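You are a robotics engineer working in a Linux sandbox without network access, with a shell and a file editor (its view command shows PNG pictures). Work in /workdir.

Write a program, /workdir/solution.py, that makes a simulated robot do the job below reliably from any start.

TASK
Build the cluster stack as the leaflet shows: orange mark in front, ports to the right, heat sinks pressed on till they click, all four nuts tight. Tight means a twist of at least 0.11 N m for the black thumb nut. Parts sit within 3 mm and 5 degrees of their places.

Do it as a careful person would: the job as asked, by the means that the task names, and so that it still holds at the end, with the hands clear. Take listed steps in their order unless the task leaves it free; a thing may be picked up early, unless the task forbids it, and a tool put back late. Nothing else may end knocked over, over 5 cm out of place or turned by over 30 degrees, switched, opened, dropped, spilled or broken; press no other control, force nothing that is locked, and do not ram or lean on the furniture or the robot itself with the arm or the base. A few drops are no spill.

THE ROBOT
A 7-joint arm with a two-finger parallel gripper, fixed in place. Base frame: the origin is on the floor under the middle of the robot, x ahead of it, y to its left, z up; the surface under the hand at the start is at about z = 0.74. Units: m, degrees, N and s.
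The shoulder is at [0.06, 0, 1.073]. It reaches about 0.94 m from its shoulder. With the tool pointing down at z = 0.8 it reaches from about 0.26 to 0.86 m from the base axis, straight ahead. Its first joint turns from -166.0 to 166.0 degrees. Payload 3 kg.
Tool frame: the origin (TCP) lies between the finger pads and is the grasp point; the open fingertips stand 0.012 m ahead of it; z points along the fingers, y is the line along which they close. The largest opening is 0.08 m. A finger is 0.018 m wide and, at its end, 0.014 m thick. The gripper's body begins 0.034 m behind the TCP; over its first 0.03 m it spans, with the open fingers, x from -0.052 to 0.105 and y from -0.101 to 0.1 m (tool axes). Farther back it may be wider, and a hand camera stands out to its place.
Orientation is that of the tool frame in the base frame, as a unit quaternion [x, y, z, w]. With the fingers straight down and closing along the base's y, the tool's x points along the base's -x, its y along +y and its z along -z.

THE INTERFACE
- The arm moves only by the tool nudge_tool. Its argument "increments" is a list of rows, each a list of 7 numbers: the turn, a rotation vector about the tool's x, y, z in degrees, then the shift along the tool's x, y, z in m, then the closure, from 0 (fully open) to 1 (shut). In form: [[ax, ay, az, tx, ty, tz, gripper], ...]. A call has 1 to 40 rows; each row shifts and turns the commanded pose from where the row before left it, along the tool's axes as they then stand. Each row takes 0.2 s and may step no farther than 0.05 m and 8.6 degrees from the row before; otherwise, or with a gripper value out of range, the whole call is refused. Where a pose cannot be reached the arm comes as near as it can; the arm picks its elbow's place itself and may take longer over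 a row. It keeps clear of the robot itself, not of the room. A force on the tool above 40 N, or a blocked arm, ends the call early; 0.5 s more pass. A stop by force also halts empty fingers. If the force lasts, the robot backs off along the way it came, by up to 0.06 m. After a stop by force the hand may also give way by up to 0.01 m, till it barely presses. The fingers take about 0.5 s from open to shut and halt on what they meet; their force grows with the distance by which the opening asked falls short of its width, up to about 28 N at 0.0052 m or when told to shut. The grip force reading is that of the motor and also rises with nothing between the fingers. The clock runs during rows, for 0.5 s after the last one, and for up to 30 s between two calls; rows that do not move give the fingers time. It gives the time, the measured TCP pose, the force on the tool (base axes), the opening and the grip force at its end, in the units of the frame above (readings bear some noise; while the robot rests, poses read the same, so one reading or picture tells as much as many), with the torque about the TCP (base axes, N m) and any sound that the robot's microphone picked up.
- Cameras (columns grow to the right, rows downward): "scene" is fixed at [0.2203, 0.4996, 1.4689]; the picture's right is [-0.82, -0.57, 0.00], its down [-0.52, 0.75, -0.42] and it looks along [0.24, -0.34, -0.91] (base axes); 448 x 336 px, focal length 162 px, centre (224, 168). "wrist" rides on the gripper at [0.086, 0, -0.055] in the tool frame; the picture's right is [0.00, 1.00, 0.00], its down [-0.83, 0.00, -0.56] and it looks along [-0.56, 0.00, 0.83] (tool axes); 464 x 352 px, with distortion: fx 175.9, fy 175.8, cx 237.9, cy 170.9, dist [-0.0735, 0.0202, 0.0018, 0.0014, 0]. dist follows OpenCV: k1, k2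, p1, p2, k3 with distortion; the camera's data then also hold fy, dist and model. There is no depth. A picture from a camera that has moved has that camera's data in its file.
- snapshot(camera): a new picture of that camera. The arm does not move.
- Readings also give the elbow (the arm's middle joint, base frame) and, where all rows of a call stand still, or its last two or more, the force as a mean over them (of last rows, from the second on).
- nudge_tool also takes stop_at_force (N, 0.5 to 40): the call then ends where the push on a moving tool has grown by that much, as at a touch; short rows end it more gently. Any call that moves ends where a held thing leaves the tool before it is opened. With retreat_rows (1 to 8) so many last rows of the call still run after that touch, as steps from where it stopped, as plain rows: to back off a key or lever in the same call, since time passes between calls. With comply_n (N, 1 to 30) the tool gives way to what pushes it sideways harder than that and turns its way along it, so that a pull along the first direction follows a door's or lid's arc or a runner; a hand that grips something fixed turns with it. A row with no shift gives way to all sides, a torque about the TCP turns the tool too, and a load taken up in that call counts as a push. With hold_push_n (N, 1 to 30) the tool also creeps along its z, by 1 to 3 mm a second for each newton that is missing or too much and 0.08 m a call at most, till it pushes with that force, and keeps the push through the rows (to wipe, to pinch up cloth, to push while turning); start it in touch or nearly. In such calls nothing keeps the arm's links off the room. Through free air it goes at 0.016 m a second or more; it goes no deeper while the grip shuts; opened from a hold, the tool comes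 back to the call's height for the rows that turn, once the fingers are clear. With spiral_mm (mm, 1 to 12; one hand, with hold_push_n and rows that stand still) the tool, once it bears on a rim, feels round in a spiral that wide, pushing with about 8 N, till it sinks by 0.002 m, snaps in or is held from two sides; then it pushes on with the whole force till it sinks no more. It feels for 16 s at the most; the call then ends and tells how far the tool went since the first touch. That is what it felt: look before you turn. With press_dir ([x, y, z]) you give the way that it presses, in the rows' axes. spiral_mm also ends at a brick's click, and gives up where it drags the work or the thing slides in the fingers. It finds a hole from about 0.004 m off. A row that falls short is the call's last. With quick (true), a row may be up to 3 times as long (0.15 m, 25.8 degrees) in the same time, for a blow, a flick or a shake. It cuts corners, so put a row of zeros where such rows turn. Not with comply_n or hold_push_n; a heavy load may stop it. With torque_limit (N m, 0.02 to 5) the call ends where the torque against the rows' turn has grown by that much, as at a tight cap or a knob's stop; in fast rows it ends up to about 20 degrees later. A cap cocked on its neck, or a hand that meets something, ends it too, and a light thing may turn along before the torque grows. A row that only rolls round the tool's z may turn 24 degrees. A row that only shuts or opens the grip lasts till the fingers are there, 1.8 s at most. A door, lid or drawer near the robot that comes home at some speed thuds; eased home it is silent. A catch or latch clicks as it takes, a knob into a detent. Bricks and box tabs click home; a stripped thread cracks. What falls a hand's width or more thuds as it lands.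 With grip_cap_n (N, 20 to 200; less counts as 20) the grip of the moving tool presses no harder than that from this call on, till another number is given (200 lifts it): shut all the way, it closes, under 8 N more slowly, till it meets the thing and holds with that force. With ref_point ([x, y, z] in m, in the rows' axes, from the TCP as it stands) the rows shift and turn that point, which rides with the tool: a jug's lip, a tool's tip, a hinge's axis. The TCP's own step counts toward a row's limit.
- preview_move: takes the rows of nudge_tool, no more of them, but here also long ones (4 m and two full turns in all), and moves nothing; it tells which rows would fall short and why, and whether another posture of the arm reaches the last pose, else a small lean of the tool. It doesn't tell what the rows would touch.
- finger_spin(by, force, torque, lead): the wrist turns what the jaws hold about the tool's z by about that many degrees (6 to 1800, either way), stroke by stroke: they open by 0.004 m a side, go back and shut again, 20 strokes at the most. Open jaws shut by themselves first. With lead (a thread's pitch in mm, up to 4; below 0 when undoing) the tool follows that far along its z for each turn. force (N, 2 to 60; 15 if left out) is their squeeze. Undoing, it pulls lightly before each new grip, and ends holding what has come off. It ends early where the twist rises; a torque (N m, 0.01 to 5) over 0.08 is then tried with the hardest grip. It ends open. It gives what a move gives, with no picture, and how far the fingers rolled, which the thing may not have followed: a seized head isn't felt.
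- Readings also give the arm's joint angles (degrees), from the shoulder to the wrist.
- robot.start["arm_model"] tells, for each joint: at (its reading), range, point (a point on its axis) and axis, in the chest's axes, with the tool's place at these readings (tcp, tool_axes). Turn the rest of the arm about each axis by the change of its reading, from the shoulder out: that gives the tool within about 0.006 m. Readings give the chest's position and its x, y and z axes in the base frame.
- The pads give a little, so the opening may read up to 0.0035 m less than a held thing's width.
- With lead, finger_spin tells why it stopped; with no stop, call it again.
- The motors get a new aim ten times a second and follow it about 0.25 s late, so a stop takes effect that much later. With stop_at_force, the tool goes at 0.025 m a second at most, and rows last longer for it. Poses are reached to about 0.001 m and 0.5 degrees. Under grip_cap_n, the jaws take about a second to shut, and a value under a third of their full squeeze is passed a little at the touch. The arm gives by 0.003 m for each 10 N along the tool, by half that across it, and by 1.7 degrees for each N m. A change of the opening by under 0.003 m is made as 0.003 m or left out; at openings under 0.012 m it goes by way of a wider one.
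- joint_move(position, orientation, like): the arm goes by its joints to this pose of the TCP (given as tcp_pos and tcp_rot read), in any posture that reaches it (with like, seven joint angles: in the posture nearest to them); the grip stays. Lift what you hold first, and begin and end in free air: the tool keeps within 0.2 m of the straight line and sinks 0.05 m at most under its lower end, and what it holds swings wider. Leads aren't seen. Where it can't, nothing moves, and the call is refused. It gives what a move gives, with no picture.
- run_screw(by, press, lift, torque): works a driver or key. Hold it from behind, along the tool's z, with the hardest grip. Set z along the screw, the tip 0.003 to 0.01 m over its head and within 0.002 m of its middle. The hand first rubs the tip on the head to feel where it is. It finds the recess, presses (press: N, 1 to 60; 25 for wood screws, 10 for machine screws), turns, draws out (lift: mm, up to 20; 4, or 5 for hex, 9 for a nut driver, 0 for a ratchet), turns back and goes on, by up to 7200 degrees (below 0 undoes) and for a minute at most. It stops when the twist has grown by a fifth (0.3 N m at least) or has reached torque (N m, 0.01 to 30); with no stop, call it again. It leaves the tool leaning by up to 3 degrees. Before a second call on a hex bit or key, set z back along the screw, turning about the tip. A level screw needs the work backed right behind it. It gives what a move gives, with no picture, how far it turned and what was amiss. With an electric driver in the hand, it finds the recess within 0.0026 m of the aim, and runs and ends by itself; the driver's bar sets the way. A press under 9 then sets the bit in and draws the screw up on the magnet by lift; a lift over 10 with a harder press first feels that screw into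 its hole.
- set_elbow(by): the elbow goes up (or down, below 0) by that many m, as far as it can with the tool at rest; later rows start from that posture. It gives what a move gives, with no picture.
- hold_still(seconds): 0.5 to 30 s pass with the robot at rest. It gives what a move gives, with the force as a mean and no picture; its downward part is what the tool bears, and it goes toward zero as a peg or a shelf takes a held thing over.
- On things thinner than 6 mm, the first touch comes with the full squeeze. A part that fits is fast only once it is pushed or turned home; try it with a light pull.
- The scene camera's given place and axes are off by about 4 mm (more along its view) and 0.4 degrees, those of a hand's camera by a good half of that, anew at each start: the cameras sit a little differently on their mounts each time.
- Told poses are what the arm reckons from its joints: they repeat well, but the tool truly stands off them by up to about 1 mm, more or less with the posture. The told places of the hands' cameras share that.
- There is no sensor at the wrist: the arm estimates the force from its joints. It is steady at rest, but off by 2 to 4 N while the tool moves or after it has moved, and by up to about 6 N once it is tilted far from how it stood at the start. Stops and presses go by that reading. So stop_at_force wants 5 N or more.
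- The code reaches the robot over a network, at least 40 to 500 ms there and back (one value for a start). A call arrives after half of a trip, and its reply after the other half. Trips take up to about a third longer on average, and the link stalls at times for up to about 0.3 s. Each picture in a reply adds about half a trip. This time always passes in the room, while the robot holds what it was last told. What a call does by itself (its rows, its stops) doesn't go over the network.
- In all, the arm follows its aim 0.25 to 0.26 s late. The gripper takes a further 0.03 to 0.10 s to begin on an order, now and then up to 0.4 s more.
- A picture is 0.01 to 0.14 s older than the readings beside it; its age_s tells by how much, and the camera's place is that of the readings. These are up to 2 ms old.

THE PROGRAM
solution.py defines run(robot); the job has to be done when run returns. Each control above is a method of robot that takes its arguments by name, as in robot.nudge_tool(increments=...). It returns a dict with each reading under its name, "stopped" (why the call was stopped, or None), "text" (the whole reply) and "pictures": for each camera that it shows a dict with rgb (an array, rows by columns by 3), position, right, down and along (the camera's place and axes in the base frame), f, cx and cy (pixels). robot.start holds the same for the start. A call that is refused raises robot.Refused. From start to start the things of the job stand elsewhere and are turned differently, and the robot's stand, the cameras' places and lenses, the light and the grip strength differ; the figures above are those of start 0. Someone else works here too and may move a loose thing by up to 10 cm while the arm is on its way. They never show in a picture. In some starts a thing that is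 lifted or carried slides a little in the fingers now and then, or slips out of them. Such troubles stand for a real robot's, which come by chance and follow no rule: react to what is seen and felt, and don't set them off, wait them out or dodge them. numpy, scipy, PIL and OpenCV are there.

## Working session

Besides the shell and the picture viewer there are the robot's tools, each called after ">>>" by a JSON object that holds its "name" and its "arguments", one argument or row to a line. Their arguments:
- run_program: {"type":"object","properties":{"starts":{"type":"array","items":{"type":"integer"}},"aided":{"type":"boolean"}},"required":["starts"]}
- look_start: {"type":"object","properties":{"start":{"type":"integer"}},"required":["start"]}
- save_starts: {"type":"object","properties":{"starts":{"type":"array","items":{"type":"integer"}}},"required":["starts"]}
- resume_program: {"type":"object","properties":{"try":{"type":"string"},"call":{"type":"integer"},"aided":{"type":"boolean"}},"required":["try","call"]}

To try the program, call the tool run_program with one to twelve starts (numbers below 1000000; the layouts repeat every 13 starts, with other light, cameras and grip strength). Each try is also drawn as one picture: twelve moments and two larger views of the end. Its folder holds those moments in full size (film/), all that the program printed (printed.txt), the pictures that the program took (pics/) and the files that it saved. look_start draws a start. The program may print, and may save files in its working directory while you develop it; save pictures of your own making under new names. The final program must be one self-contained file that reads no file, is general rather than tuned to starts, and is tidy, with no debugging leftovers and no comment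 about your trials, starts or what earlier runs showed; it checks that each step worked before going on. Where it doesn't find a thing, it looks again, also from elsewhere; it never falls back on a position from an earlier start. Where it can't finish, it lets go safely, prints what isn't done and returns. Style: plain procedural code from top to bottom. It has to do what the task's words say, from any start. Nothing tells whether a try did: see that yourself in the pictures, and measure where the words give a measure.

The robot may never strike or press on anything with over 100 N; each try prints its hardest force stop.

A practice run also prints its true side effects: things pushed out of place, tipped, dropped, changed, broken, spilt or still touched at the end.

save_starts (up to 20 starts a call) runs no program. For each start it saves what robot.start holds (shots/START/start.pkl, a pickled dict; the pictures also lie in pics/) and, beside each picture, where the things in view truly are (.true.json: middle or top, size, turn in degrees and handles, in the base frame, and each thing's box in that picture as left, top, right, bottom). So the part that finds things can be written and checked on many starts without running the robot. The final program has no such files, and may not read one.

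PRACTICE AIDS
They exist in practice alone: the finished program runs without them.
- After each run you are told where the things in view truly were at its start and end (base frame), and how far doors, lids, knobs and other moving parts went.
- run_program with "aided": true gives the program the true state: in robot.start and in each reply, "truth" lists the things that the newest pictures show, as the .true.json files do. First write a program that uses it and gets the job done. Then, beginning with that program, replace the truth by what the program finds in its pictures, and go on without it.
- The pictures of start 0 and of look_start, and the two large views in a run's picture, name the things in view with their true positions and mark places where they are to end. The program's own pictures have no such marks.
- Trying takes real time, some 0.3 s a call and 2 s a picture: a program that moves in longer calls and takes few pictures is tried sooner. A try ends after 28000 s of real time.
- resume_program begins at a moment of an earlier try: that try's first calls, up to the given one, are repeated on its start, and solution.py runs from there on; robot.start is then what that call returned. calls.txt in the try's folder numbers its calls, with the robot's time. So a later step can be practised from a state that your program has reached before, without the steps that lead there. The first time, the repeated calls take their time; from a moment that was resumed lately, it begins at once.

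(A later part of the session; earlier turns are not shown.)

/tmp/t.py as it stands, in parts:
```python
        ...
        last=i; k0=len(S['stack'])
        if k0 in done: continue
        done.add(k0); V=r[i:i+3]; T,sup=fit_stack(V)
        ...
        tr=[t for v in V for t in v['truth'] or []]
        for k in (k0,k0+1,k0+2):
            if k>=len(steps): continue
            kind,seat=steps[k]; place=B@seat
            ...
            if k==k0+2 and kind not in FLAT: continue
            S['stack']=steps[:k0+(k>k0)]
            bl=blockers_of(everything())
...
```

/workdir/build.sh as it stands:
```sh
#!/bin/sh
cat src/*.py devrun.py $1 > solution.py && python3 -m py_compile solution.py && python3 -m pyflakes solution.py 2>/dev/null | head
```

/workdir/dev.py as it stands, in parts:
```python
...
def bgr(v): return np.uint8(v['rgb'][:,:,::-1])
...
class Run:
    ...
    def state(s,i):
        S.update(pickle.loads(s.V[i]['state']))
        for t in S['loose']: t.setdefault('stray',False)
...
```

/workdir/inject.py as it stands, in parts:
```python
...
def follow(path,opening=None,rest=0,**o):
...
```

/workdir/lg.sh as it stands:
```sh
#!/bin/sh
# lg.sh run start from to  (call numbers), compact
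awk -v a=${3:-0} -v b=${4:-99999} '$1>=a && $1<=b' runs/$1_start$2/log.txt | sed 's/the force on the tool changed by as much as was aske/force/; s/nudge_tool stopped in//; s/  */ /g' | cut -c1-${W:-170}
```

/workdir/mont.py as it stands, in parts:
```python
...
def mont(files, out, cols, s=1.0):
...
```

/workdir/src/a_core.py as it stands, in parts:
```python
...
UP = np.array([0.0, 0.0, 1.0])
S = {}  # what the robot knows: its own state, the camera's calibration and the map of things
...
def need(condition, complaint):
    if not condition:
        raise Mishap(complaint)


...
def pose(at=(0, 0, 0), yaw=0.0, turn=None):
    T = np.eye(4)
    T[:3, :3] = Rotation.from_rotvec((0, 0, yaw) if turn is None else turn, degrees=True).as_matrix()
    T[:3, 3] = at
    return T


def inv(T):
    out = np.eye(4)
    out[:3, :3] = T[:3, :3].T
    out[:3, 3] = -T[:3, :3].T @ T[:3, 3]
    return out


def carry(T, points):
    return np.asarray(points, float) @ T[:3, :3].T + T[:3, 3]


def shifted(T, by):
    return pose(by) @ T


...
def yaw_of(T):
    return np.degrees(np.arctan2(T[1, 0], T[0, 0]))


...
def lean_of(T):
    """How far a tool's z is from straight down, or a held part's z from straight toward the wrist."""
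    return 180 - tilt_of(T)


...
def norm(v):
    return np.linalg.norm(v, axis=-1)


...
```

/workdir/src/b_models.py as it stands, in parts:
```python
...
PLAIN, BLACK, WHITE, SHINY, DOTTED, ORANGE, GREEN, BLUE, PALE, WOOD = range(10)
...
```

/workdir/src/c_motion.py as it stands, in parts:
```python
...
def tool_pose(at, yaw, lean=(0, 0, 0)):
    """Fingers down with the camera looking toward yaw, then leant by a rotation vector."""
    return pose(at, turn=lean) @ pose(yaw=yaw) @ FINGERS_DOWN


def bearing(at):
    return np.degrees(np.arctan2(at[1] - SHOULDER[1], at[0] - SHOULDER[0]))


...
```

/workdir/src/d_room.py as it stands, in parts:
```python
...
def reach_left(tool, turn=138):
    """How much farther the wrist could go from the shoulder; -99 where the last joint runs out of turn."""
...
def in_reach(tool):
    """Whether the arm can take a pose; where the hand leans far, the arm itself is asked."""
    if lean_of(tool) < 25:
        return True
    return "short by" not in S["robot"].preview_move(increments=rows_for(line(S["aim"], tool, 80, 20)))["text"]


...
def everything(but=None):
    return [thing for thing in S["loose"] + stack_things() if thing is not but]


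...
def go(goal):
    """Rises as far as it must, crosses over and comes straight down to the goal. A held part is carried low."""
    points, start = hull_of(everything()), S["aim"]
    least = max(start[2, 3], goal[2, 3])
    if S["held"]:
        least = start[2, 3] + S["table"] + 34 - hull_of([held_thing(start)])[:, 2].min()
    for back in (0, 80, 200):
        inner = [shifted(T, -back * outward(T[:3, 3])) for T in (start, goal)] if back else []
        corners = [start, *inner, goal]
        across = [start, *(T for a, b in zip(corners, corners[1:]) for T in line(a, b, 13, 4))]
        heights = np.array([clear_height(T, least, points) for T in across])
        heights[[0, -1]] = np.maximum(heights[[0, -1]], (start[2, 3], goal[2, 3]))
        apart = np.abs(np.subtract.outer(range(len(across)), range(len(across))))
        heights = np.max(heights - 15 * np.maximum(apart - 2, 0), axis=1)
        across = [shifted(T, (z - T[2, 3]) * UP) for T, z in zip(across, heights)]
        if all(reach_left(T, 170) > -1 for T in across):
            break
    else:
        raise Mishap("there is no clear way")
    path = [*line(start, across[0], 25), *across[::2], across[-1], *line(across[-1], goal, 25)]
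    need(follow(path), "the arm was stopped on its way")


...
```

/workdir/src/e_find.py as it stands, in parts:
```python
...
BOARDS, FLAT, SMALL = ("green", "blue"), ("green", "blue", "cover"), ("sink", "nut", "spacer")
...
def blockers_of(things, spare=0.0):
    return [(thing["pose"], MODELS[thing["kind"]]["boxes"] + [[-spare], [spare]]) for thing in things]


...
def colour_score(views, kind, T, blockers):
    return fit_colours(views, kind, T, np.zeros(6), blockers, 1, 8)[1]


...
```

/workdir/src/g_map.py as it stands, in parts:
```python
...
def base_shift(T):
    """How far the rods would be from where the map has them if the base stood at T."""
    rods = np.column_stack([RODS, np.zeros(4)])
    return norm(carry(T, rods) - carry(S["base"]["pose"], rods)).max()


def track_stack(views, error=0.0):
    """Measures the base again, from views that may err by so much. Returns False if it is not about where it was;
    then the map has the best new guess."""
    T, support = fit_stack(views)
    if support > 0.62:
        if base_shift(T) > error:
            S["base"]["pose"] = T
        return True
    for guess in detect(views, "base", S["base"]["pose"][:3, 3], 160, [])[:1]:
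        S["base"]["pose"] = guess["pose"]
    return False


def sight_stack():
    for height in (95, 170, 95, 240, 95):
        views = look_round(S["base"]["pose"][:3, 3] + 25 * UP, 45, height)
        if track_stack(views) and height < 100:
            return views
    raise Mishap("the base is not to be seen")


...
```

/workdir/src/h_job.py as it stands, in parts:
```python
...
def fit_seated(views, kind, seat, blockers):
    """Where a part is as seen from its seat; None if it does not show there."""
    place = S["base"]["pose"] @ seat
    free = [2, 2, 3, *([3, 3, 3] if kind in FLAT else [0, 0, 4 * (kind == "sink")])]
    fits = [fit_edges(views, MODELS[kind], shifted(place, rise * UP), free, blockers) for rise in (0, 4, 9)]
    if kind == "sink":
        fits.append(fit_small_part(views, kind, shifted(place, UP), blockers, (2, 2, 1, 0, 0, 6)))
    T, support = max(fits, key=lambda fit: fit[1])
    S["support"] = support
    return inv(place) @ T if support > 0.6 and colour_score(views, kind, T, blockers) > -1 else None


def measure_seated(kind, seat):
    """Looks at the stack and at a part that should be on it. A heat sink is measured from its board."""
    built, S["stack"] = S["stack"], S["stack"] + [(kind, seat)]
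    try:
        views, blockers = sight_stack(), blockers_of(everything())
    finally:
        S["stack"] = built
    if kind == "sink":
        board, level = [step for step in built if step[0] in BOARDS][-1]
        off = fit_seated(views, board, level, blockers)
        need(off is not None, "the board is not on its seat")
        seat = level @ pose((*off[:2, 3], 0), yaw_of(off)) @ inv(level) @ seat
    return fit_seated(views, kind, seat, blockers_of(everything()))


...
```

```bash
cd /workdir; sed -i 's/for k in (k0,k0+1,k0+2):/for k in (k0-1,k0):/; s/if k>=len(steps): continue/if k>=len(steps) or k<0 or (k==k0 and k): continue/; s/steps\[:k0+(k>k0)\]/steps[:k]/; s/if k0 in done: continue/if k0 in done and k0>1: continue/' /tmp/t.py; time python3 /tmp/t.py
```

```text
('blue', np.True_) 8 sup [0.79 0.87 0.95 0.97 0.98] col [0.65 0.69 0.77 0.88 0.91]
     [[0.91, 0.65, 0.8, -1.0, 35.0, 162.0], [0.96, 0.71, 0.6, -1.0, 37.0, 181.0], [0.95, 0.72, 0.5, -1.0, 30.0, 229.0], [0.79, 0.91, 0.5, -1.0, 36.0, 158.0]]
('cover', np.True_) 6 sup [0.79 0.82 0.87 0.9  0.92] col [0.59 0.62 0.68 0.76 0.79]
     [[0.79, 0.59, 0.9, -1.0, 36.0, 269.0], [0.85, 0.66, 0.6, -1.0, 35.0, 302.0], [0.87, 0.65, 0.8, -1.0, 33.0, 256.0], [0.87, 0.73, 0.5, -1.0, 26.0, 296.0]]
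('green', np.False_) 52 sup [0.55 0.58 0.61 0.64 0.96] col [0.   0.   0.04 0.1  0.64]
     [[0.96, 0.64, 0.3, -1.0, 37.0, 71.0], [0.62, 0.1, 0.2, -1.0, 27.0, 70.0], [0.62, 0.1, 0.5, -1.0, 27.0, 85.0], [0.62, 0.1, 1.0, -1.0, 27.0, 145.0]]
('green', np.True_) 8 sup [0.9  0.91 0.95 0.96 0.97] col [0.62 0.62 0.66 0.79 0.9 ]
     [[0.91, 0.62, 0.5, -1.0, 35.0, 45.0], [0.92, 0.62, 0.7, -1.0, 28.0, 46.0], [0.9, 0.65, 0.2, -1.0, 37.0, 58.0], [0.93, 0.65, 0.5, -1.0, 30.0, 48.0]]
('nut', np.True_) 24 sup [0.59 0.62 0.7  0.79 0.82] col [0.52 0.56 0.73 0.95 1.  ]
     [[0.66, 0.52, 0.5, -1.0, 30.0, 414.0], [0.61, 0.59, 1.3, -1.0, 35.0, 372.0], [0.68, 0.57, 1.1, -1.0, 35.0, 320.0], [0.59, 0.66, 1.4, -1.0, 33.0, 309.0]]
('sink', False) 3 sup [0.26 0.27 0.29 0.3  0.3 ] col [0.   0.   0.01 0.03 0.03]
     [[0.3, 0.03, 9.0, -1.0, 37.0, 191.0], [0.29, 0.01, 12.1, -1.0, 37.0, 68.0], [0.26, -0.0, 3.2, -1.0, 38.0, 51.0]]
('sink', np.True_) 14 sup [0.84 0.9  0.99 1.   1.  ] col [0.52 0.54 0.6  0.74 0.77]
     [[0.84, 0.59, 0.7, -1.0, 35.0, 64.0], [0.86, 0.61, 0.6, -1.0, 35.0, 181.0], [0.99, 0.52, 0.7, -1.0, 26.0, 82.0], [0.99, 0.53, 0.4, -1.0, 33.0, 59.0]]
('spacer', np.False_) 3 sup [0.45 0.45 0.46 0.48 0.49] col [-0.25 -0.21 -0.05 -0.01  0.  ]
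     [[0.49, -0.0, 1.9, -1.0, 37.0, 104.0], [0.45, -0.05, 7.6, -1.0, 37.0, 153.0], [0.46, -0.25, 5.1, -1.0, 37.0, 227.0]]
('spacer', np.True_) 58 sup [0.86 0.88 0.94 0.97 0.99] col [-0.08  0.39  0.68  0.81  0.84]
     [[0.93, -0.08, 0.4, -1.0, 36.0, 232.0], [0.87, 0.18, 1.1, -1.0, 33.0, 221.0], [0.89, 0.19, 1.1, -1.0, 26.0, 264.0], [0.89, 0.26, 1.4, -1.0, 33.0, 113.0]]
real	0m49.437s
user	0m48.887s
sys	0m0.740s
```

```bash
cd /workdir; python3 - <<'E'
def sub(p,a,b):
    s=open(p).read(); assert s.count(a)==1,(p,a,s.count(a)); open(p,'w').write(s.replace(a,b))
sub('src/h_job.py','''    return inv(place) @ T if support > 0.6 and colour_score(views, kind, T, blockers) > -1 else None
''','''    return inv(place) @ T if support > 0.82 or support + colour_score(views, kind, T, blockers) > 1.05 else None
''')
sub('src/h_job.py','''    built, S["stack"] = S["stack"], S["stack"] + [(kind, seat)]
    try:
        views, blockers = sight_stack(), blockers_of(everything())
    finally:
        S["stack"] = built
    if kind == "sink":
        board, level = [step for step in built if step[0] in BOARDS][-1]
        off = fit_seated(views, board, level, blockers)
        need(off is not None, "the board is not on its seat")
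        seat = level @ pose((*off[:2, 3], 0), yaw_of(off)) @ inv(level) @ seat
    return fit_seated(views, kind, seat, blockers_of(everything()))
''','''    built, others = S["stack"], [step for step in S["stack"] if step[1] is not seat]
    try:
        S["stack"] = others + [(kind, seat)]
        views = sight_stack()
        if kind == "sink":
            board, level = [step for step in built if step[0] in BOARDS][-1]
            off = fit_seated(views, board, level, blockers_of(everything()))
            need(off is not None, "the board is not on its seat")
            seat = level @ pose((*off[:2, 3], 0), yaw_of(off)) @ inv(level) @ seat
        S["stack"] = others
        return fit_seated(views, kind, seat, blockers_of(everything()))
    finally:
        S["stack"] = built
''')
sub('src/g_map.py','''    if support > 0.62:
        if base_shift(T) > error:
            S["base"]["pose"] = T
        return True
''','''    if support > 0.62 and base_shift(T) > error:
        S["base"]["pose"] = T
    if support > 0.62 or (support > 0.45 and base_shift(T) < 1.5):
        return True
''')
E
sh lg.sh 026 32 0 80 | head -30; sed -n 1,60p runs/026_start32/calls.txt | cut -c1-200 | sed -n 20,45p
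```

```text
 20 38 ! nudge_tool None REACH F [1.7, -0.3, 1.9] w 0.0802 at [409.2 417.4 860.8] q7 42.2 Tz 0.1 0.01
 20 40 MISHAP the arm was stopped on its way v10
 20 40 recover v10 
 21 40 ! nudge_tool None REACH F [0.9, 1.1, 0.3] w 0.0802 at [411.3 418.5 867.6] q7 42.8 Tz 0.01 0.01
 40 79 ! nudge_tool None REACH F [2.2, 2.5, -1.5] w 0.0802 at [408.6 416.8 860.3] q7 41.6 Tz -0.07 -0.06
 40 81 MISHAP the arm was stopped on its way v19
 40 81 recover v19 
 41 81 ! nudge_tool None REACH F [1.2, 0.7, 0.5] w 0.0802 at [412.5 419.9 879.8] q7 42.5 Tz -0.06 -0.13
 42 84 end real 68 cpu 6 mem 152
20 40.1 s nudge_tool
21 41.1 s nudge_tool
22 49.2 s nudge_tool
23 49.3 s snapshot
24 53.0 s nudge_tool
25 53.2 s snapshot
26 57.0 s nudge_tool
27 57.1 s snapshot
28 60.9 s nudge_tool
29 61.0 s snapshot
30 65.3 s nudge_tool
31 65.5 s snapshot
32 68.0 s nudge_tool
33 68.1 s snapshot
34 70.7 s nudge_tool
35 70.8 s snapshot
36 75.5 s nudge_tool
37 75.7 s snapshot
38 79.2 s nudge_tool
39 79.3 s snapshot
40 81.1 s nudge_tool
41 82.7 s nudge_tool
42 84.0 s nudge_tool
```

```bash
cd /workdir; cat > /tmp/t.py <<'E'
import sys; sys.path.insert(0,'/workdir')
from dev import *
r=Run(26,32); r.state(9); base=S['base']; target=base['pose'][:3,3]+30*UP; print(target)
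for turn, tip in ((-80, 0), (0, 0), (0, -28), (0, 15), (80, -25), (80, 0), (160, 0)):
    yaw = bearing(target) + turn
    T = tool_pose((0, 0, 0), yaw, pose(yaw=yaw)[:3, 1] * -tip)
    for distance in (175,190,220):
        U=shifted(T, target - carry(T @ S["mount"], [0, 0, distance])); print(turn,tip,U[:3,3],U[:3,2],reach_left(U))
E
python3 /tmp/t.py; ls runs/026_start32; tail -5 runs/026_start32/printed.txt
```

```text
[400.58 407.34 770.  ]
-80 0 [389.23 413.98 860.44] [ 0. -0. -1.] 276.0326033648155
-80 0 [381.91 418.18 872.84] [ 0. -0. -1.] 277.21384293298746
-80 0 [367.28 426.58 897.64] [ 0. -0. -1.] 278.1252921657613
0 0 [392.07 397.31 860.44] [ 0.  0. -1.] 287.14942330578225
0 0 [386.67 390.84 872.84] [ 0.  0. -1.] 295.56807966934775
0 0 [375.85 377.88 897.64] [ 0.  0. -1.] 311.26418220227396
0 -28 [420.3  431.07 856.03] [-0.3  -0.36 -0.88] 135.66235180172237
0 -28 [419.26 429.82 870.94] [-0.3  -0.36 -0.88] 136.91607290485797
0 -28 [417.17 427.31 900.76] [-0.3  -0.36 -0.88] 138.26416648962038
0 15 [377.35 379.7  853.96] [ 0.17  0.2  -0.97] 358.2698072333804
0 15 [370.06 370.98 863.75] [ 0.17  0.2  -0.97] 370.5940273654835
0 15 [355.5  353.55 883.34] [ 0.17  0.2  -0.97] 394.5614923458372
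80 -25 [383.57 427.4  857.52] [ 0.27 -0.32 -0.91] 241.75986860354834
80 -25 [385.12 425.56 872.33] [ 0.27 -0.32 -0.91] 242.88773050663457
80 -25 [388.23 421.89 901.94] [ 0.27 -0.32 -0.91] 243.78657812645503
80 0 [408.98 397.22 860.44] [-0.  0. -1.] 276.2204035980624
80 0 [414.42 390.77 872.84] [-0.  0. -1.] 277.393607192319
80 0 [425.29 377.87 897.64] [-0.  0. -1.] 278.28836055247183
160 0 [412.   413.85 860.44] [-0. -0. -1.] 261.66054460289143
160 0 [419.3  418.09 872.84] [-0. -0. -1.] 253.68191410581278
160 0 [433.9  426.56 897.64] [-0. -0. -1.] 236.72337450826365
calls.txt
film
film.png
log.txt
pics
printed.txt
solution.py
views.pk2
base: the arm was stopped on its way
base: the arm was stopped on its way
Not done: the whole stack
```

```bash
cd /workdir; cat > sub.py <<'E'
def sub(p,a,b):
    p='/workdir/src/'+p if '/' not in p else p
    s=open(p).read(); assert s.count(a)==1,(p,a,s.count(a)); open(p,'w').write(s.replace(a,b))
E
python3 - <<'E'
from sub import sub
sub('d_room.py','''    need(follow(path), "the arm was stopped on its way")
''','''    if not follow(path):
        need(not S["reply"]["stopped"] and norm((goal - S["tool"])[:3, 3]) < 40, "the arm was stopped on its way")
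''')
sub('d_room.py','if lean_of(tool) < 25:','if lean_of(tool) < 15:')
E
sh build.sh inject.py
```

```text
(no output)
```

>>> {"name": "run_program", "arguments": {
  "starts": [40,45,50,51,41,42],
  "aided": true
}}

```text
start 40: the program ran to its end; ended at 2306 s after 1464 calls; force stops 0; side effects: none; picture: runs/027_start40/film.png
truly, at the start (base frame, m): cluster base middle [0.425, 0.535, 0.781], turned 131.0 degrees; green node board middle [0.605, 0.424, 0.764], turned 73.0 degrees; white spacer middle [0.358, 0.453, 0.751], turned -173.0 degrees; blue node board middle [0.239, 0.761, 0.749], turned 45.0 degrees; white spacer middle [0.218, 0.468, 0.751], turned 161.0 degrees; white spacer middle [0.288, 0.499, 0.751], turned 4.0 degrees; vented cover middle [0.524, 0.575, 0.758], turned -41.0 degrees; clip-on heat sink middle [0.559, 0.395, 0.747], turned 96.0 degrees; clip-on heat sink middle [0.617, 0.36, 0.747], turned 155.0 degrees; black thumb nut middle [0.393, 0.424, 0.745], turned -21.0 degrees; black thumb nut middle [0.358, 0.35, 0.745], turned -55.0 degrees; black thumb nut middle [0.398, 0.305, 0.745], turned 82.0 degrees; black thumb nut middle [0.494, 0.282, 0.745], turned -52.0 degrees
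truly, at the end (base frame, m): cluster base middle [0.425, 0.535, 0.781], turned 131.0 degrees; green node board middle [0.424, 0.536, 0.771], turned 131.0 degrees; blue node board middle [0.424, 0.536, 0.794], turned 130.0 degrees; vented cover middle [0.467, 0.554, 0.766], turned -49.0 degrees; grey tray middle [0.103, 0.852, 0.752], turned -45.0 degrees
truly, parts that move: kitchen scale tare button slides from 0 (shut) to 2 (open) mm: -0 at the start, -0 to -0 on the way, -0 at the end; charger lid turns from 0 (shut) to 110 (open) degrees: -0 at the start, -0 to -0 on the way, -0 at the end; stapler arm turns from 0 (shut) to 9 (open) degrees: -0 at the start, -0 to -0 on the way, -0 at the end
sink: it slipped out of the fingers
sink: it is not on its seat
spacer: it slipped out of the fingers
spacer: it is not on its seat
blue: it slipped out of the fingers
blue: it is not on its seat
sink: it slipped out of the fingers
spacer: it slipped out of the fingers
spacer: it is not on its seat
spacer: it slipped out of the fingers
spacer: it is not on its seat
spacer: it slipped out of the fingers
spacer: it is not on its seat
spacer: it slipped out of the fingers
spacer: it is not on its seat
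cover: the fingers did not close on it
cover: it slipped out of the fingers
cover: it is not on its seat
cover: none is to be seen
cover: none is to be seen
cover: none is to be seen
cover: none is to be seen
cover: none is to be seen
cover: none is to be seen
cover: none is to be seen
Not done: cover, nut, nut, nut, nut

start 45: the program ran to its end; ended at 1581 s after 940 calls; force stops 0; side effects: stack nut2 on the floor; picture: runs/027_start45/film.png
truly, at the start (base frame, m): cluster base middle [0.397, 0.406, 0.781], turned 151.0 degrees; green node board middle [0.614, 0.415, 0.758], turned 87.0 degrees; white spacer middle [0.516, 0.482, 0.751], turned -162.0 degrees; white spacer middle [0.279, 0.332, 0.751], turned -114.0 degrees; white spacer middle [0.206, 0.605, 0.751], turned 36.0 degrees; white spacer middle [0.403, 0.502, 0.751], turned -138.0 degrees; blue node board middle [0.35, 0.627, 0.765], turned -142.0 degrees; white spacer middle [0.453, 0.546, 0.751], turned 121.0 degrees; white spacer middle [0.407, 0.537, 0.751], turned -27.0 degrees; white spacer middle [0.311, 0.504, 0.751], turned -77.0 degrees; white spacer middle [0.525, 0.57, 0.751], turned -52.0 degrees; vented cover middle [0.454, 0.618, 0.758], turned 1.0 degrees; clip-on heat sink middle [0.599, 0.552, 0.747], turned 11.0 degrees; clip-on heat sink middle [0.67, 0.537, 0.747], turned -147.0 degrees; black thumb nut middle [0.598, 0.483, 0.745], turned 19.0 degrees; black thumb nut middle [0.681, 0.392, 0.745], turned -25.0 degrees
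truly, at the end (base frame, m): cluster base middle [0.396, 0.406, 0.781], turned 151.0 degrees; green node board middle [0.396, 0.407, 0.771], turned 151.0 degrees; white spacer middle [0.419, 0.368, 0.798], turned -165.0 degrees; white spacer middle [0.441, 0.407, 0.798], turned -48.0 degrees; white spacer middle [0.441, 0.407, 0.774], turned 22.0 degrees; blue node board middle [0.395, 0.406, 0.794], turned 151.0 degrees; white spacer middle [0.419, 0.368, 0.774], turned -96.0 degrees; vented cover middle [0.396, 0.406, 0.811], turned -29.0 degrees; black thumb nut middle [0.441, 0.407, 0.822], turned -157.0 degrees; black thumb nut middle [0.351, 0.405, 0.822], turned -179.0 degrees; black thumb nut middle [0.735, 0.481, 0.745], turned -29.0 degrees; board rest middle [0.454, 0.618, 0.748], turned 1.0 degrees
truly, parts that move: kitchen scale tare button slides from 0 (shut) to 2 (open) mm: -0 at the start, -0 to -0 on the way, -0 at the end
green: it slipped out of the fingers
green: it is not on its seat
green: it slipped out of the fingers
green: it is not on its seat
sink: it slipped out of the fingers
sink: it is not on its seat
sink: it slipped out of the fingers
sink: it is not on its seat
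cover: it slipped out of the fingers
cover: it is not on its seat
nut: it slipped out of the fingers
nut: it is not on its seat
nut: it slipped out of the fingers
nut: there is no clear way
nut: there is no clear way
nut: there is no clear way
nut: there is no clear way
nut: there is no clear way
nut: there is no clear way
nut: there is no clear way
nut: there is no clear way
nut: there is no clear way
Not done: nut, nut

start 50: the program ran to its end; ended at 316 s after 182 calls; force stops 0; side effects: none; picture: runs/027_start50/film.png
truly, at the start (base frame, m): cluster base middle [0.404, 0.556, 0.781], turned -47.0 degrees; green node board middle [0.636, 0.4, 0.76], turned -146.0 degrees; white spacer middle [0.356, 0.706, 0.751], turned -115.0 degrees; white spacer middle [0.436, 0.426, 0.751], turned -59.0 degrees; white spacer middle [0.368, 0.413, 0.751], turned -174.0 degrees; white spacer middle [0.505, 0.559, 0.751], turned -92.0 degrees; blue node board middle [0.275, 0.592, 0.749], turned -135.0 degrees; white spacer middle [0.485, 0.472, 0.751], turned 120.0 degrees; white spacer middle [0.19, 0.62, 0.751], turned 154.0 degrees; white spacer middle [0.373, 0.473, 0.751], turned 78.0 degrees; vented cover middle [0.531, 0.675, 0.758], turned -39.0 degrees; clip-on heat sink middle [0.487, 0.608, 0.747], turned -15.0 degrees; clip-on heat sink middle [0.614, 0.423, 0.747], turned -76.0 degrees; black thumb nut middle [0.554, 0.466, 0.745], turned -13.0 degrees; black thumb nut middle [0.406, 0.384, 0.745], turned -81.0 degrees; black thumb nut middle [0.541, 0.514, 0.745], turned -45.0 degrees
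truly, at the end (base frame, m): cluster base middle [0.404, 0.556, 0.781], turned -47.0 degrees; green node board middle [0.463, 0.524, 0.786], turned -36.0 degrees; white spacer middle [0.356, 0.706, 0.751], turned -115.0 degrees; blue node board middle [0.275, 0.592, 0.749], turned -135.0 degrees; white spacer middle [0.19, 0.62, 0.751], turned 154.0 degrees; white spacer middle [0.131, 0.656, 0.751], turned 78.0 degrees; vented cover middle [0.531, 0.675, 0.758], turned -39.0 degrees; grey tray middle [0.138, 0.887, 0.752], turned -45.0 degrees
truly, parts that move: charger lid turns from 0 (shut) to 110 (open) degrees: -0 at the start, -0 to -0 on the way, -0 at the end; kitchen scale tare button slides from 0 (shut) to 2 (open) mm: -0 at the start, -0 to -0 on the way, -0 at the end; stapler arm turns from 0 (shut) to 9 (open) degrees: -0 at the start, -0 to -0 on the way, -0 at the end
green: it slipped out of the fingers
green: it is not on its seat
green: there is no place to look from
green: there is no place to look from
green: there is no place to look from
green: there is no place to look from
green: there is no place to look from
green: there is no place to look from
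green: there is no place to look from
green: there is no place to look from
Not done: green, sink, spacer, spacer, spacer, spacer, blue, sink, spacer, spacer, spacer, spacer, cover, nut, nut, nut, nut

start 51: the program ran to its end; ended at 1911 s after 1205 calls; force stops 0; side effects: none; picture: runs/027_start51/film.png
truly, at the start (base frame, m): cluster base middle [0.462, 0.484, 0.781], turned -63.0 degrees; green node board middle [0.684, 0.436, 0.769], turned 27.0 degrees; white spacer middle [0.322, 0.481, 0.751], turned -53.0 degrees; white spacer middle [0.32, 0.601, 0.751], turned -176.0 degrees; white spacer middle [0.388, 0.372, 0.751], turned 127.0 degrees; white spacer middle [0.242, 0.552, 0.751], turned 44.0 degrees; blue node board middle [0.34, 0.751, 0.752], turned -67.0 degrees; white spacer middle [0.316, 0.531, 0.751], turned 7.0 degrees; white spacer middle [0.305, 0.57, 0.751], turned 128.0 degrees; white spacer middle [0.358, 0.401, 0.751], turned 29.0 degrees; white spacer middle [0.279, 0.48, 0.751], turned -65.0 degrees; vented cover middle [0.506, 0.613, 0.758], turned -40.0 degrees; clip-on heat sink middle [0.539, 0.368, 0.747], turned -73.0 degrees; clip-on heat sink middle [0.675, 0.446, 0.747], turned -66.0 degrees; black thumb nut middle [0.561, 0.436, 0.745], turned 21.0 degrees; black thumb nut middle [0.487, 0.332, 0.745], turned 26.0 degrees
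truly, at the end (base frame, m): cluster base middle [0.462, 0.481, 0.781], turned -66.0 degrees; green node board middle [0.462, 0.481, 0.771], turned -66.0 degrees; white spacer middle [0.359, 0.654, 0.751], turned -172.0 degrees; white spacer middle [0.255, 0.49, 0.751], turned 93.0 degrees; white spacer middle [0.498, 0.455, 0.798], turned 18.0 degrees; blue node board middle [0.461, 0.48, 0.794], turned -66.0 degrees; white spacer middle [0.425, 0.508, 0.774], turned 21.0 degrees; white spacer middle [0.458, 0.437, 0.774], turned -159.0 degrees; vented cover middle [0.507, 0.613, 0.758], turned -40.0 degrees; clip-on heat sink middle [0.456, 0.488, 0.771], turned -156.0 degrees; clip-on heat sink middle [0.456, 0.488, 0.795], turned -66.0 degrees; black thumb nut middle [0.561, 0.436, 0.745], turned 21.0 degrees; board rest middle [0.507, 0.613, 0.748], turned -40.0 degrees; grey tray middle [0.138, 0.817, 0.752], turned -45.0 degrees
truly, parts that move: kitchen scale tare button slides from 0 (shut) to 2 (open) mm: -0 at the start, -0 to -0 on the way, -0 at the end; charger lid turns from 0 (shut) to 110 (open) degrees: -0 at the start, -0 to -0 on the way, -0 at the end
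sink: it slipped out of the fingers
sink: it is not on its seat
spacer: it slipped out of the fingers
spacer: it is not on its seat
spacer: it slipped out of the fingers
spacer: it is not on its seat
spacer: it slipped out of the fingers
spacer: it is not on its seat
blue: it slipped out of the fingers
blue: it is not on its seat
spacer: it is not on its seat
spacer: its seat is taken
spacer: its seat is taken
spacer: its seat is taken
spacer: its seat is taken
spacer: its seat is taken
spacer: its seat is taken
spacer: its seat is taken
spacer: its seat is taken
spacer: its seat is taken
Not done: spacer, spacer, spacer, spacer, cover, nut, nut, nut, nut

start 41: the program ran to its end; ended at 1450 s after 880 calls; force stops 0; side effects: none; picture: runs/027_start41/film.png
truly, at the start (base frame, m): cluster base middle [0.369, 0.493, 0.781], turned -133.0 degrees; green node board middle [0.552, 0.361, 0.749], turned 76.0 degrees; white spacer middle [0.602, 0.5, 0.751], turned -52.0 degrees; blue node board middle [0.238, 0.57, 0.749], turned 114.0 degrees; white spacer middle [0.503, 0.511, 0.751], turned -157.0 degrees; white spacer middle [0.477, 0.464, 0.751], turned -100.0 degrees; white spacer middle [0.469, 0.601, 0.751], turned -9.0 degrees; vented cover middle [0.505, 0.663, 0.758], turned -44.0 degrees; clip-on heat sink middle [0.534, 0.482, 0.747], turned -57.0 degrees; clip-on heat sink middle [0.646, 0.459, 0.747], turned -75.0 degrees; black thumb nut middle [0.429, 0.57, 0.745], turned -23.0 degrees; black thumb nut middle [0.417, 0.355, 0.745], turned -25.0 degrees; black thumb nut middle [0.411, 0.427, 0.745], turned -43.0 degrees; black thumb nut middle [0.63, 0.366, 0.745], turned -67.0 degrees
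truly, at the end (base frame, m): cluster base middle [0.369, 0.493, 0.781], turned -133.0 degrees; green node board middle [0.369, 0.492, 0.771], turned -134.0 degrees; white spacer middle [0.326, 0.48, 0.798], turned 73.0 degrees; white spacer middle [0.327, 0.48, 0.774], turned -118.0 degrees; white spacer middle [0.38, 0.536, 0.774], turned 107.0 degrees; white spacer middle [0.412, 0.506, 0.798], turned -66.0 degrees; blue node board middle [0.368, 0.492, 0.794], turned -134.0 degrees; white spacer middle [0.358, 0.449, 0.798], turned 152.0 degrees; white spacer middle [0.38, 0.536, 0.798], turned -96.0 degrees; white spacer middle [0.413, 0.506, 0.774], turned -31.0 degrees; vented cover middle [0.47, 0.638, 0.751], turned -45.0 degrees; clip-on heat sink middle [0.373, 0.5, 0.795], turned -44.0 degrees; black thumb nut middle [0.429, 0.57, 0.745], turned -23.0 degrees; black thumb nut middle [0.417, 0.355, 0.745], turned -25.0 degrees; black thumb nut middle [0.411, 0.427, 0.745], turned -43.0 degrees; black thumb nut middle [0.63, 0.366, 0.745], turned -67.0 degrees
truly, parts that move: charger lid turns from 0 (shut) to 110 (open) degrees: -0 at the start, -0 to -0 on the way, -0 at the end; kitchen scale tare button slides from 0 (shut) to 2 (open) mm: -0 at the start, -0 to -0 on the way, -0 at the end
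green: it slipped out of the fingers
sink: it slipped out of the fingers
sink: it is not on its seat
spacer: it slipped out of the fingers
spacer: it is not on its seat
spacer: it slipped out of the fingers
spacer: it is not on its seat
spacer: it slipped out of the fingers
spacer: it is not on its seat
cover: it slipped out of the fingers
cover: it is not on its seat
cover: the hand can't get at it
cover: the hand can't get at it
cover: the hand can't get at it
cover: the hand can't get at it
cover: the hand can't get at it
cover: the hand can't get at it
cover: the hand can't get at it
cover: the hand can't get at it
Not done: cover, nut, nut, nut, nut

start 42: the program ran to its end; ended at 302 s after 147 calls; force stops 0; side effects: none; picture: runs/027_start42/film.png
truly, at the start (base frame, m): cluster base middle [0.726, 0.013, 0.781], turned 78.0 degrees; green node board middle [0.882, -0.201, 0.757], turned -74.0 degrees; white spacer middle [0.621, 0.233, 0.751], turned 29.0 degrees; white spacer middle [0.576, 0.048, 0.751], turned 153.0 degrees; white spacer middle [0.652, 0.256, 0.751], turned -105.0 degrees; white spacer middle [0.652, -0.096, 0.751], turned 60.0 degrees; blue node board middle [0.741, -0.166, 0.749], turned -113.0 degrees; white spacer middle [0.62, -0.11, 0.751], turned -155.0 degrees; white spacer middle [0.665, 0.15, 0.751], turned 107.0 degrees; vented cover middle [0.894, -0.044, 0.758], turned -79.0 degrees; clip-on heat sink middle [0.796, -0.112, 0.747], turned -120.0 degrees; clip-on heat sink middle [0.852, -0.249, 0.747], turned 103.0 degrees; black thumb nut middle [0.636, -0.033, 0.745], turned -93.0 degrees; black thumb nut middle [0.704, -0.134, 0.745], turned -15.0 degrees; black thumb nut middle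 [0.745, -0.229, 0.745], turned -62.0 degrees; black thumb nut middle [0.653, -0.214, 0.745], turned -88.0 degrees
truly, at the end (base frame, m): cluster base middle [0.726, 0.013, 0.781], turned 78.0 degrees; green node board middle [0.727, 0.014, 0.771], turned 78.0 degrees; white spacer middle [0.621, 0.233, 0.751], turned 29.0 degrees; white spacer middle [0.576, 0.048, 0.751], turned 153.0 degrees; white spacer middle [0.652, -0.096, 0.751], turned 60.0 degrees; blue node board middle [0.74, -0.169, 0.749], turned -115.0 degrees; white spacer middle [0.62, -0.11, 0.751], turned -155.0 degrees; white spacer middle [0.665, 0.15, 0.751], turned 107.0 degrees; vented cover middle [0.894, -0.044, 0.758], turned -79.0 degrees; clip-on heat sink middle [0.748, -0.193, 0.757], turned 155.0 degrees; clip-on heat sink middle [0.852, -0.249, 0.747], turned 103.0 degrees; black thumb nut middle [0.636, -0.033, 0.745], turned -93.0 degrees; black thumb nut middle [0.704, -0.134, 0.745], turned -15.0 degrees; black thumb nut middle [0.745, -0.229, 0.745], turned -62.0 degrees; black thumb nut middle [0.653, -0.214, 0.745], turned -88.0 degrees; board rest middle [0.894, -0.044, 0.748], turned -79.0 degrees
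truly, parts that move: kitchen scale tare button slides from 0 (shut) to 2 (open) mm: -0 at the start, -0 to -0 on the way, -0 at the end
sink: it slipped out of the fingers
sink: there is no clear way
sink: there is no clear way
sink: there is no clear way
sink: there is no clear way
sink: there is no clear way
sink: there is no clear way
sink: there is no clear way
sink: there is no clear way
sink: there is no clear way
Not done: sink, spacer, spacer, spacer, spacer, blue, sink, spacer, spacer, spacer, spacer, cover, nut, nut, nut, nut
```

```bash
cd /workdir
for s in 42 50; do echo == $s; W=190 sh lg.sh 027 $s | grep -n -A14 -B4 INJECT | head -50; done
```

```text
== 42
21- 120 261 fit_stack -> v52 n3 [-0.1 0.1 0.1] y0.3 t0.0 0.96
22- 120 261 locate -> sink [ 795.8 -113.3 740.2] y59.8 t0.0 s1.70
23- 120 261 plan_grasp -> grasp w27 slant0 lean0 lead7.0 r0 k0 gap8.6 reach52 c0.0
24- 130 277 grip v56 moved 0.28 sup 0.98 [ 0.1 -0.2 18.1] lean 0.1
25: 133 282 INJECT sink odd at [ 795.5 -112.9 890. ] from stack 143
26- 134 282 ! nudge_tool None thud F [0.8, -0.4, -0.9] w 0.037 at [ 795.8 -112.6 892. ] q7 -57.4 Tz -0.14 -0.17
27- 135 285 MISHAP it slipped out of the fingers v57
28- 135 285 recover v57 
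29- 137 287 ! nudge_tool None REACH F [1.4, -1.4, -0.1] w 0.019 at [ 799.5 -103.5 905.5] q7 -59.8 Tz -0.18 -0.18
30- 137 288 install v57 sink [-8. -2. 24.] real 213
31- 137 288 MISHAP there is no clear way v57
32- 137 288 recover v57 
33- 138 288 ! nudge_tool None REACH F [1.1, -3.1, -0.2] w 0.019 at [799.3 -99.6 909.8] q7 -60.1 Tz -0.18 -0.21
34- 138 290 install v57 sink [-8. -2. 24.] real 214
35- 138 290 MISHAP there is no clear way v57
36- 138 290 recover v57 
37- 139 290 ! nudge_tool None REACH F [0.4, -1.6, 0.8] w 0.019 at [798.7 -96.2 914. ] q7 -61.3 Tz -0.21 -0.15
38- 139 291 install v57 sink [-8. -2. 24.] real 214
39- 139 291 MISHAP there is no clear way v57
== 50
7- 66 119 preview every row is in reach
8- 67 119 preview every row is in reach
9- 67 119 plan_grasp -> grasp w21 slant0 lean16 lead7.5 r0 k0 gap8.8 reach146 c0.8
10- 75 131 grip v35 moved 0.53 sup 0.92 [ 0.6 -37.4 17.3] lean 0.2
11: 76 135 INJECT green 14/18 at [459.5 502.8 855.2] from stack 77
12- 78 138 MISHAP it slipped out of the fingers v36
13- 78 138 recover v36 
14- 80 140 install v36 green [ 0. 0. 22.] real 115
15- 88 153 fit_stack -> v38 n3 [-0.2 0. -0. ] y0.1 t0.0 0.87
16- 88 153 fit_seated -> v38 green None 0.53
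17- 88 153 find_astray v39 STRAY green [402.3 556.4 837.4] y-46.7 t0.1 s2.00 |true d[ 60.7 -32.4 -59.7] t68 y-36.0
18- 94 162 fit_stack -> v41 n3 [ 0.1 -0.1 0. ] y0.0 t0.0 0.87
19- 94 162 detect_strays -> v39-41 STRAY green [454.5 530.1 792.7] y-37.4 t109.6 s0.55 |true d[ 14.7 -10.8 -3.9] t68 y-36.0
20- 100 174 fit_stack -> v44 n3 [ 0.2 -0.1 -0.1] y-0.1 t0.0 0.89
21- 100 174 detect_strays -> v39-44 
22- 100 174 find_astray -> spacer [130.7 656.2 740. ] y0.0 t0.0 s1.69
23- 100 174 MISHAP it is not on its seat v45
24- 100 174 recover v45 
25- 101 178 install v45 green [ 0. 0. 22.] real 142
```

```bash
cd /workdir; W=190 sh lg.sh 027 50 100 125; python3 - <<'E'
from dev import *
r=Run(27,50); mont.mont([bgr(r[i]) for i in (36,37,38,39,40,41,42,43,44)],'v/a.png',3,1)
E
```

```text
 100 174 fit_stack -> v44 n3 [ 0.2 -0.1 -0.1] y-0.1 t0.0 0.89
 100 174 detect_strays -> v39-44 
 100 174 find_astray -> spacer [130.7 656.2 740. ] y0.0 t0.0 s1.69
 100 174 MISHAP it is not on its seat v45
 100 174 recover v45 
 101 178 install v45 green [ 0. 0. 22.] real 142
 101 178 search v45 green
 101 178 survey v45 330
```

View /workdir/v/a.png

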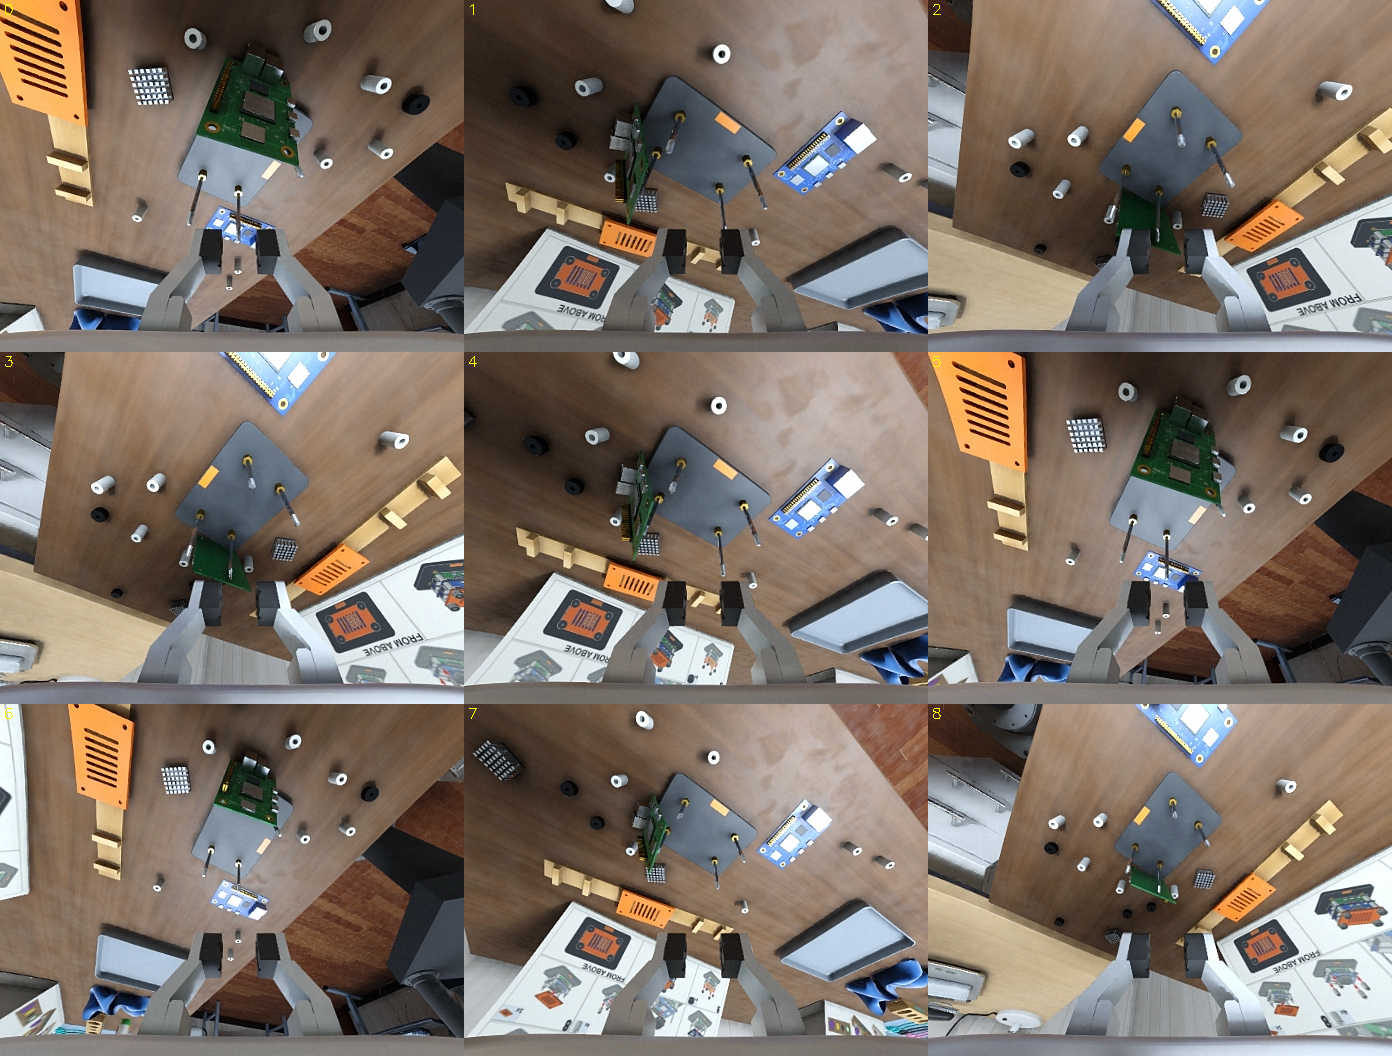

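```bash
cd /workdir; W=170 sh lg.sh 027 50 126 150 | head -8; echo == 40;  W=170 sh lg.sh 027 40 | grep -A36 'install.*cover' | head -44; echo == 41; W=170 sh lg.sh 027 41 | grep -A22 'INJECT cover' | head -30
```

```text
 131 219 fit_stack -> v58 n4 [-0. -0.2 -0. ] y-0.1 t0.0 0.86
 131 219 survey -> lea(535,814|0.8) res(530,679|0.8) blu(275,593|1.9) cov(530,676|2.0) sin(614,424|1.8) sin(486,609|1.7) nut(563,321|1.9) nut(541,515|1.6) nut(554,467|1.6
 131 219 detect_strays -> v45-59 
 131 219 survey v60 520
== 40
 892 1388 install v345 cover [ 0. 0. 69.2] real 1094
 898 1398 fit_stack -> v347 n3 [-0.8 0.5 -0.2] y0.0 t0.0 0.86
 898 1398 locate -> cover [523.6 576.1 755.8] y139.5 t0.2 s1.74
 898 1398 plan_grasp -> grasp w58 slant0 lean0 lead6.5 r0 k22 gap6.6 reach59 c4.5
 908 1413 MISHAP the fingers did not close on it v352
 908 1413 recover v352 
 910 1416 install v352 cover [ 0. 0. 69.2] real 1114
 916 1425 fit_stack -> v354 n3 [-0.8 0.4 0. ] y0.1 t0.0 0.87
 916 1425 locate -> cover [522.6 573.1 756.2] y154.2 t0.1 s1.76
 916 1425 plan_grasp -> grasp w58 slant0 lean0 lead6.5 r0 k12 gap5.5 reach61 c1.5
 926 1441 grip v358 moved 2.58 sup 0.46 [-0.5 -0. 9.3] lean 0.0
 926 1441 put_aside v359 
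 929 1445 INJECT cover odd at [474.8 589.7 890. ] from stack 74
 931 1448 MISHAP it slipped out of the fingers v359
 931 1448 recover v359 
 933 1450 install v359 cover [ 0. 0. 69.2] real 1143
 939 1460 fit_stack -> v361 n3 [ 0.4 -0.5 0. ] y-0.1 t0.0 0.55
 939 1460 fit_seated -> v361 cover None 0.47
 939 1460 find_astray v362 STRAY cover [478.4 589. 882.2] y153.4 t33.4 s2.00 |true d[ 43.6 -16.5 -95.9] t1 y-21.0
 945 1470 fit_stack -> v364 n3 [ 0.1 -0.4 0. ] y-0.2 t0.0 0.57
 945 1470 detect_strays -> v362-364 
 951 1481 fit_stack -> v367 n3 [-0.3 0. 0. ] y-0.3 t0.0 0.50
 951 1481 detect_strays -> v362-367 
 951 1481 find_astray -> nut [397.7 305.5 740. ] y0.0 t0.0 s1.31
 951 1481 MISHAP it is not on its seat v368
 951 1481 recover v368 
 952 1485 install v368 cover [ 0. 0. 69.2] real 1169
 952 1485 search v368 cover
 952 1485 survey v368 330
 982 1526 fit_stack -> v376 n4 [-0.3 -1. -0. ] y0.6 t0.0 0.45
 982 1526 survey -> lea(524,684|0.9) tra(84,873|0.6) res(522,580|0.9) nut(397,305|1.7) nut(357,350|1.6) nut(493,283|1.4) nut(426,357|1.4)
 982 1526 detect_strays -> v368-382 
 982 1526 survey v383 520
1024 1592 fit_stack -> v394 n4 [ 0.5 -0.2 0.1] y-1.9 t0.0 0.55
1024 1592 survey -> lea(524,684|0.9) tra(84,873|0.6) res(522,580|0.9) nut(357,350|1.6) nut(397,305|1.6) nut(493,283|1.5) nut(425,357|1.3)
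1024 1592 detect_strays -> v383-403 
1024 1592 MISHAP none is to be seen v404
1024 1592 recover v404 
1025 1600 install v404 cover [ 0. 0. 69.2] real 1249
1025 1600 search v404 cover
1025 1600 survey v404 330
1055 1644 fit_stack -> v412 n4 [-1.9 0.1 0. ] y-2.5 t0.0 0.51
1055 1644 survey -> lea(524,684|0.9) tra(84,873|0.6) res(522,580|0.9) nut(397,305|1.7) nut(357,350|1.6) nut(493,283|1.4) nut(425,357|1.3)
1055 1644 detect_strays -> v404-418 
== 41
 770 1210 INJECT cover 3/17 at [494. 653.1 793.9] from stack 204
 772 1212 MISHAP it slipped out of the fingers v303
 772 1212 recover v303 
 774 1215 install v303 cover [ 0. 0. 69.2] real 939
 780 1226 fit_stack -> v305 n3 [-0.1 0.1 -0. ] y-0.0 t0.0 0.77
 780 1226 fit_seated -> v305 cover None 0.57
 780 1226 find_astray v306 STRAY cover [464.3 612.7 781.6] y109.1 t3.2 s2.00 |true d[ 5.5 25.3 -32.6] t17 y-45.0
 786 1236 fit_stack -> v308 n3 [-0.1 -0.1 0. ] y0.5 t0.0 0.84
 786 1236 detect_strays -> v306-308 
 792 1248 fit_stack -> v311 n3 [ 0.6 -0.4 -0. ] y-0.3 t0.0 0.72
 792 1248 detect_strays -> v306-311 
 792 1248 find_astray -> nut [410.2 427. 740. ] y0.0 t0.0 s1.48
 792 1248 MISHAP it is not on its seat v312
 792 1248 recover v312 
 793 1251 install v312 cover [ 0. 0. 69.2] real 965
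 793 1251 search v312 cover
 793 1251 survey v312 330
 823 1295 fit_stack -> v314 n4 [-0.2 -0.4 0. ] y0.4 t0.0 0.79
 823 1295 survey -> lea(490,748|0.8) res(503,667|0.8) nut(629,367|1.9) nut(416,355|1.5) nut(410,427|1.5) nut(428,570|1.4)
 823 1295 detect_strays -> v312-326 STRAY cover [468.9 639.1 748.7] y135.5 t17.5 s1.31 |true d[ 1.5 -0.6 0.4] t17 y-45.0
 823 1295 search -> lea(490,748|0.8) res(503,667|0.8) nut(629,367|1.9) nut(416,355|1.5) nut(410,427|1.5) nut(428,570|1.4) cov(469,639|1.3)
 829 1312 fit_stack -> v329 n3 [-0.2 0.1 0.1] y0.8 t0.0 0.97
 829 1312 locate -> cover [469.2 639.1 748.6] y135.5 t17.6 s1.76
```

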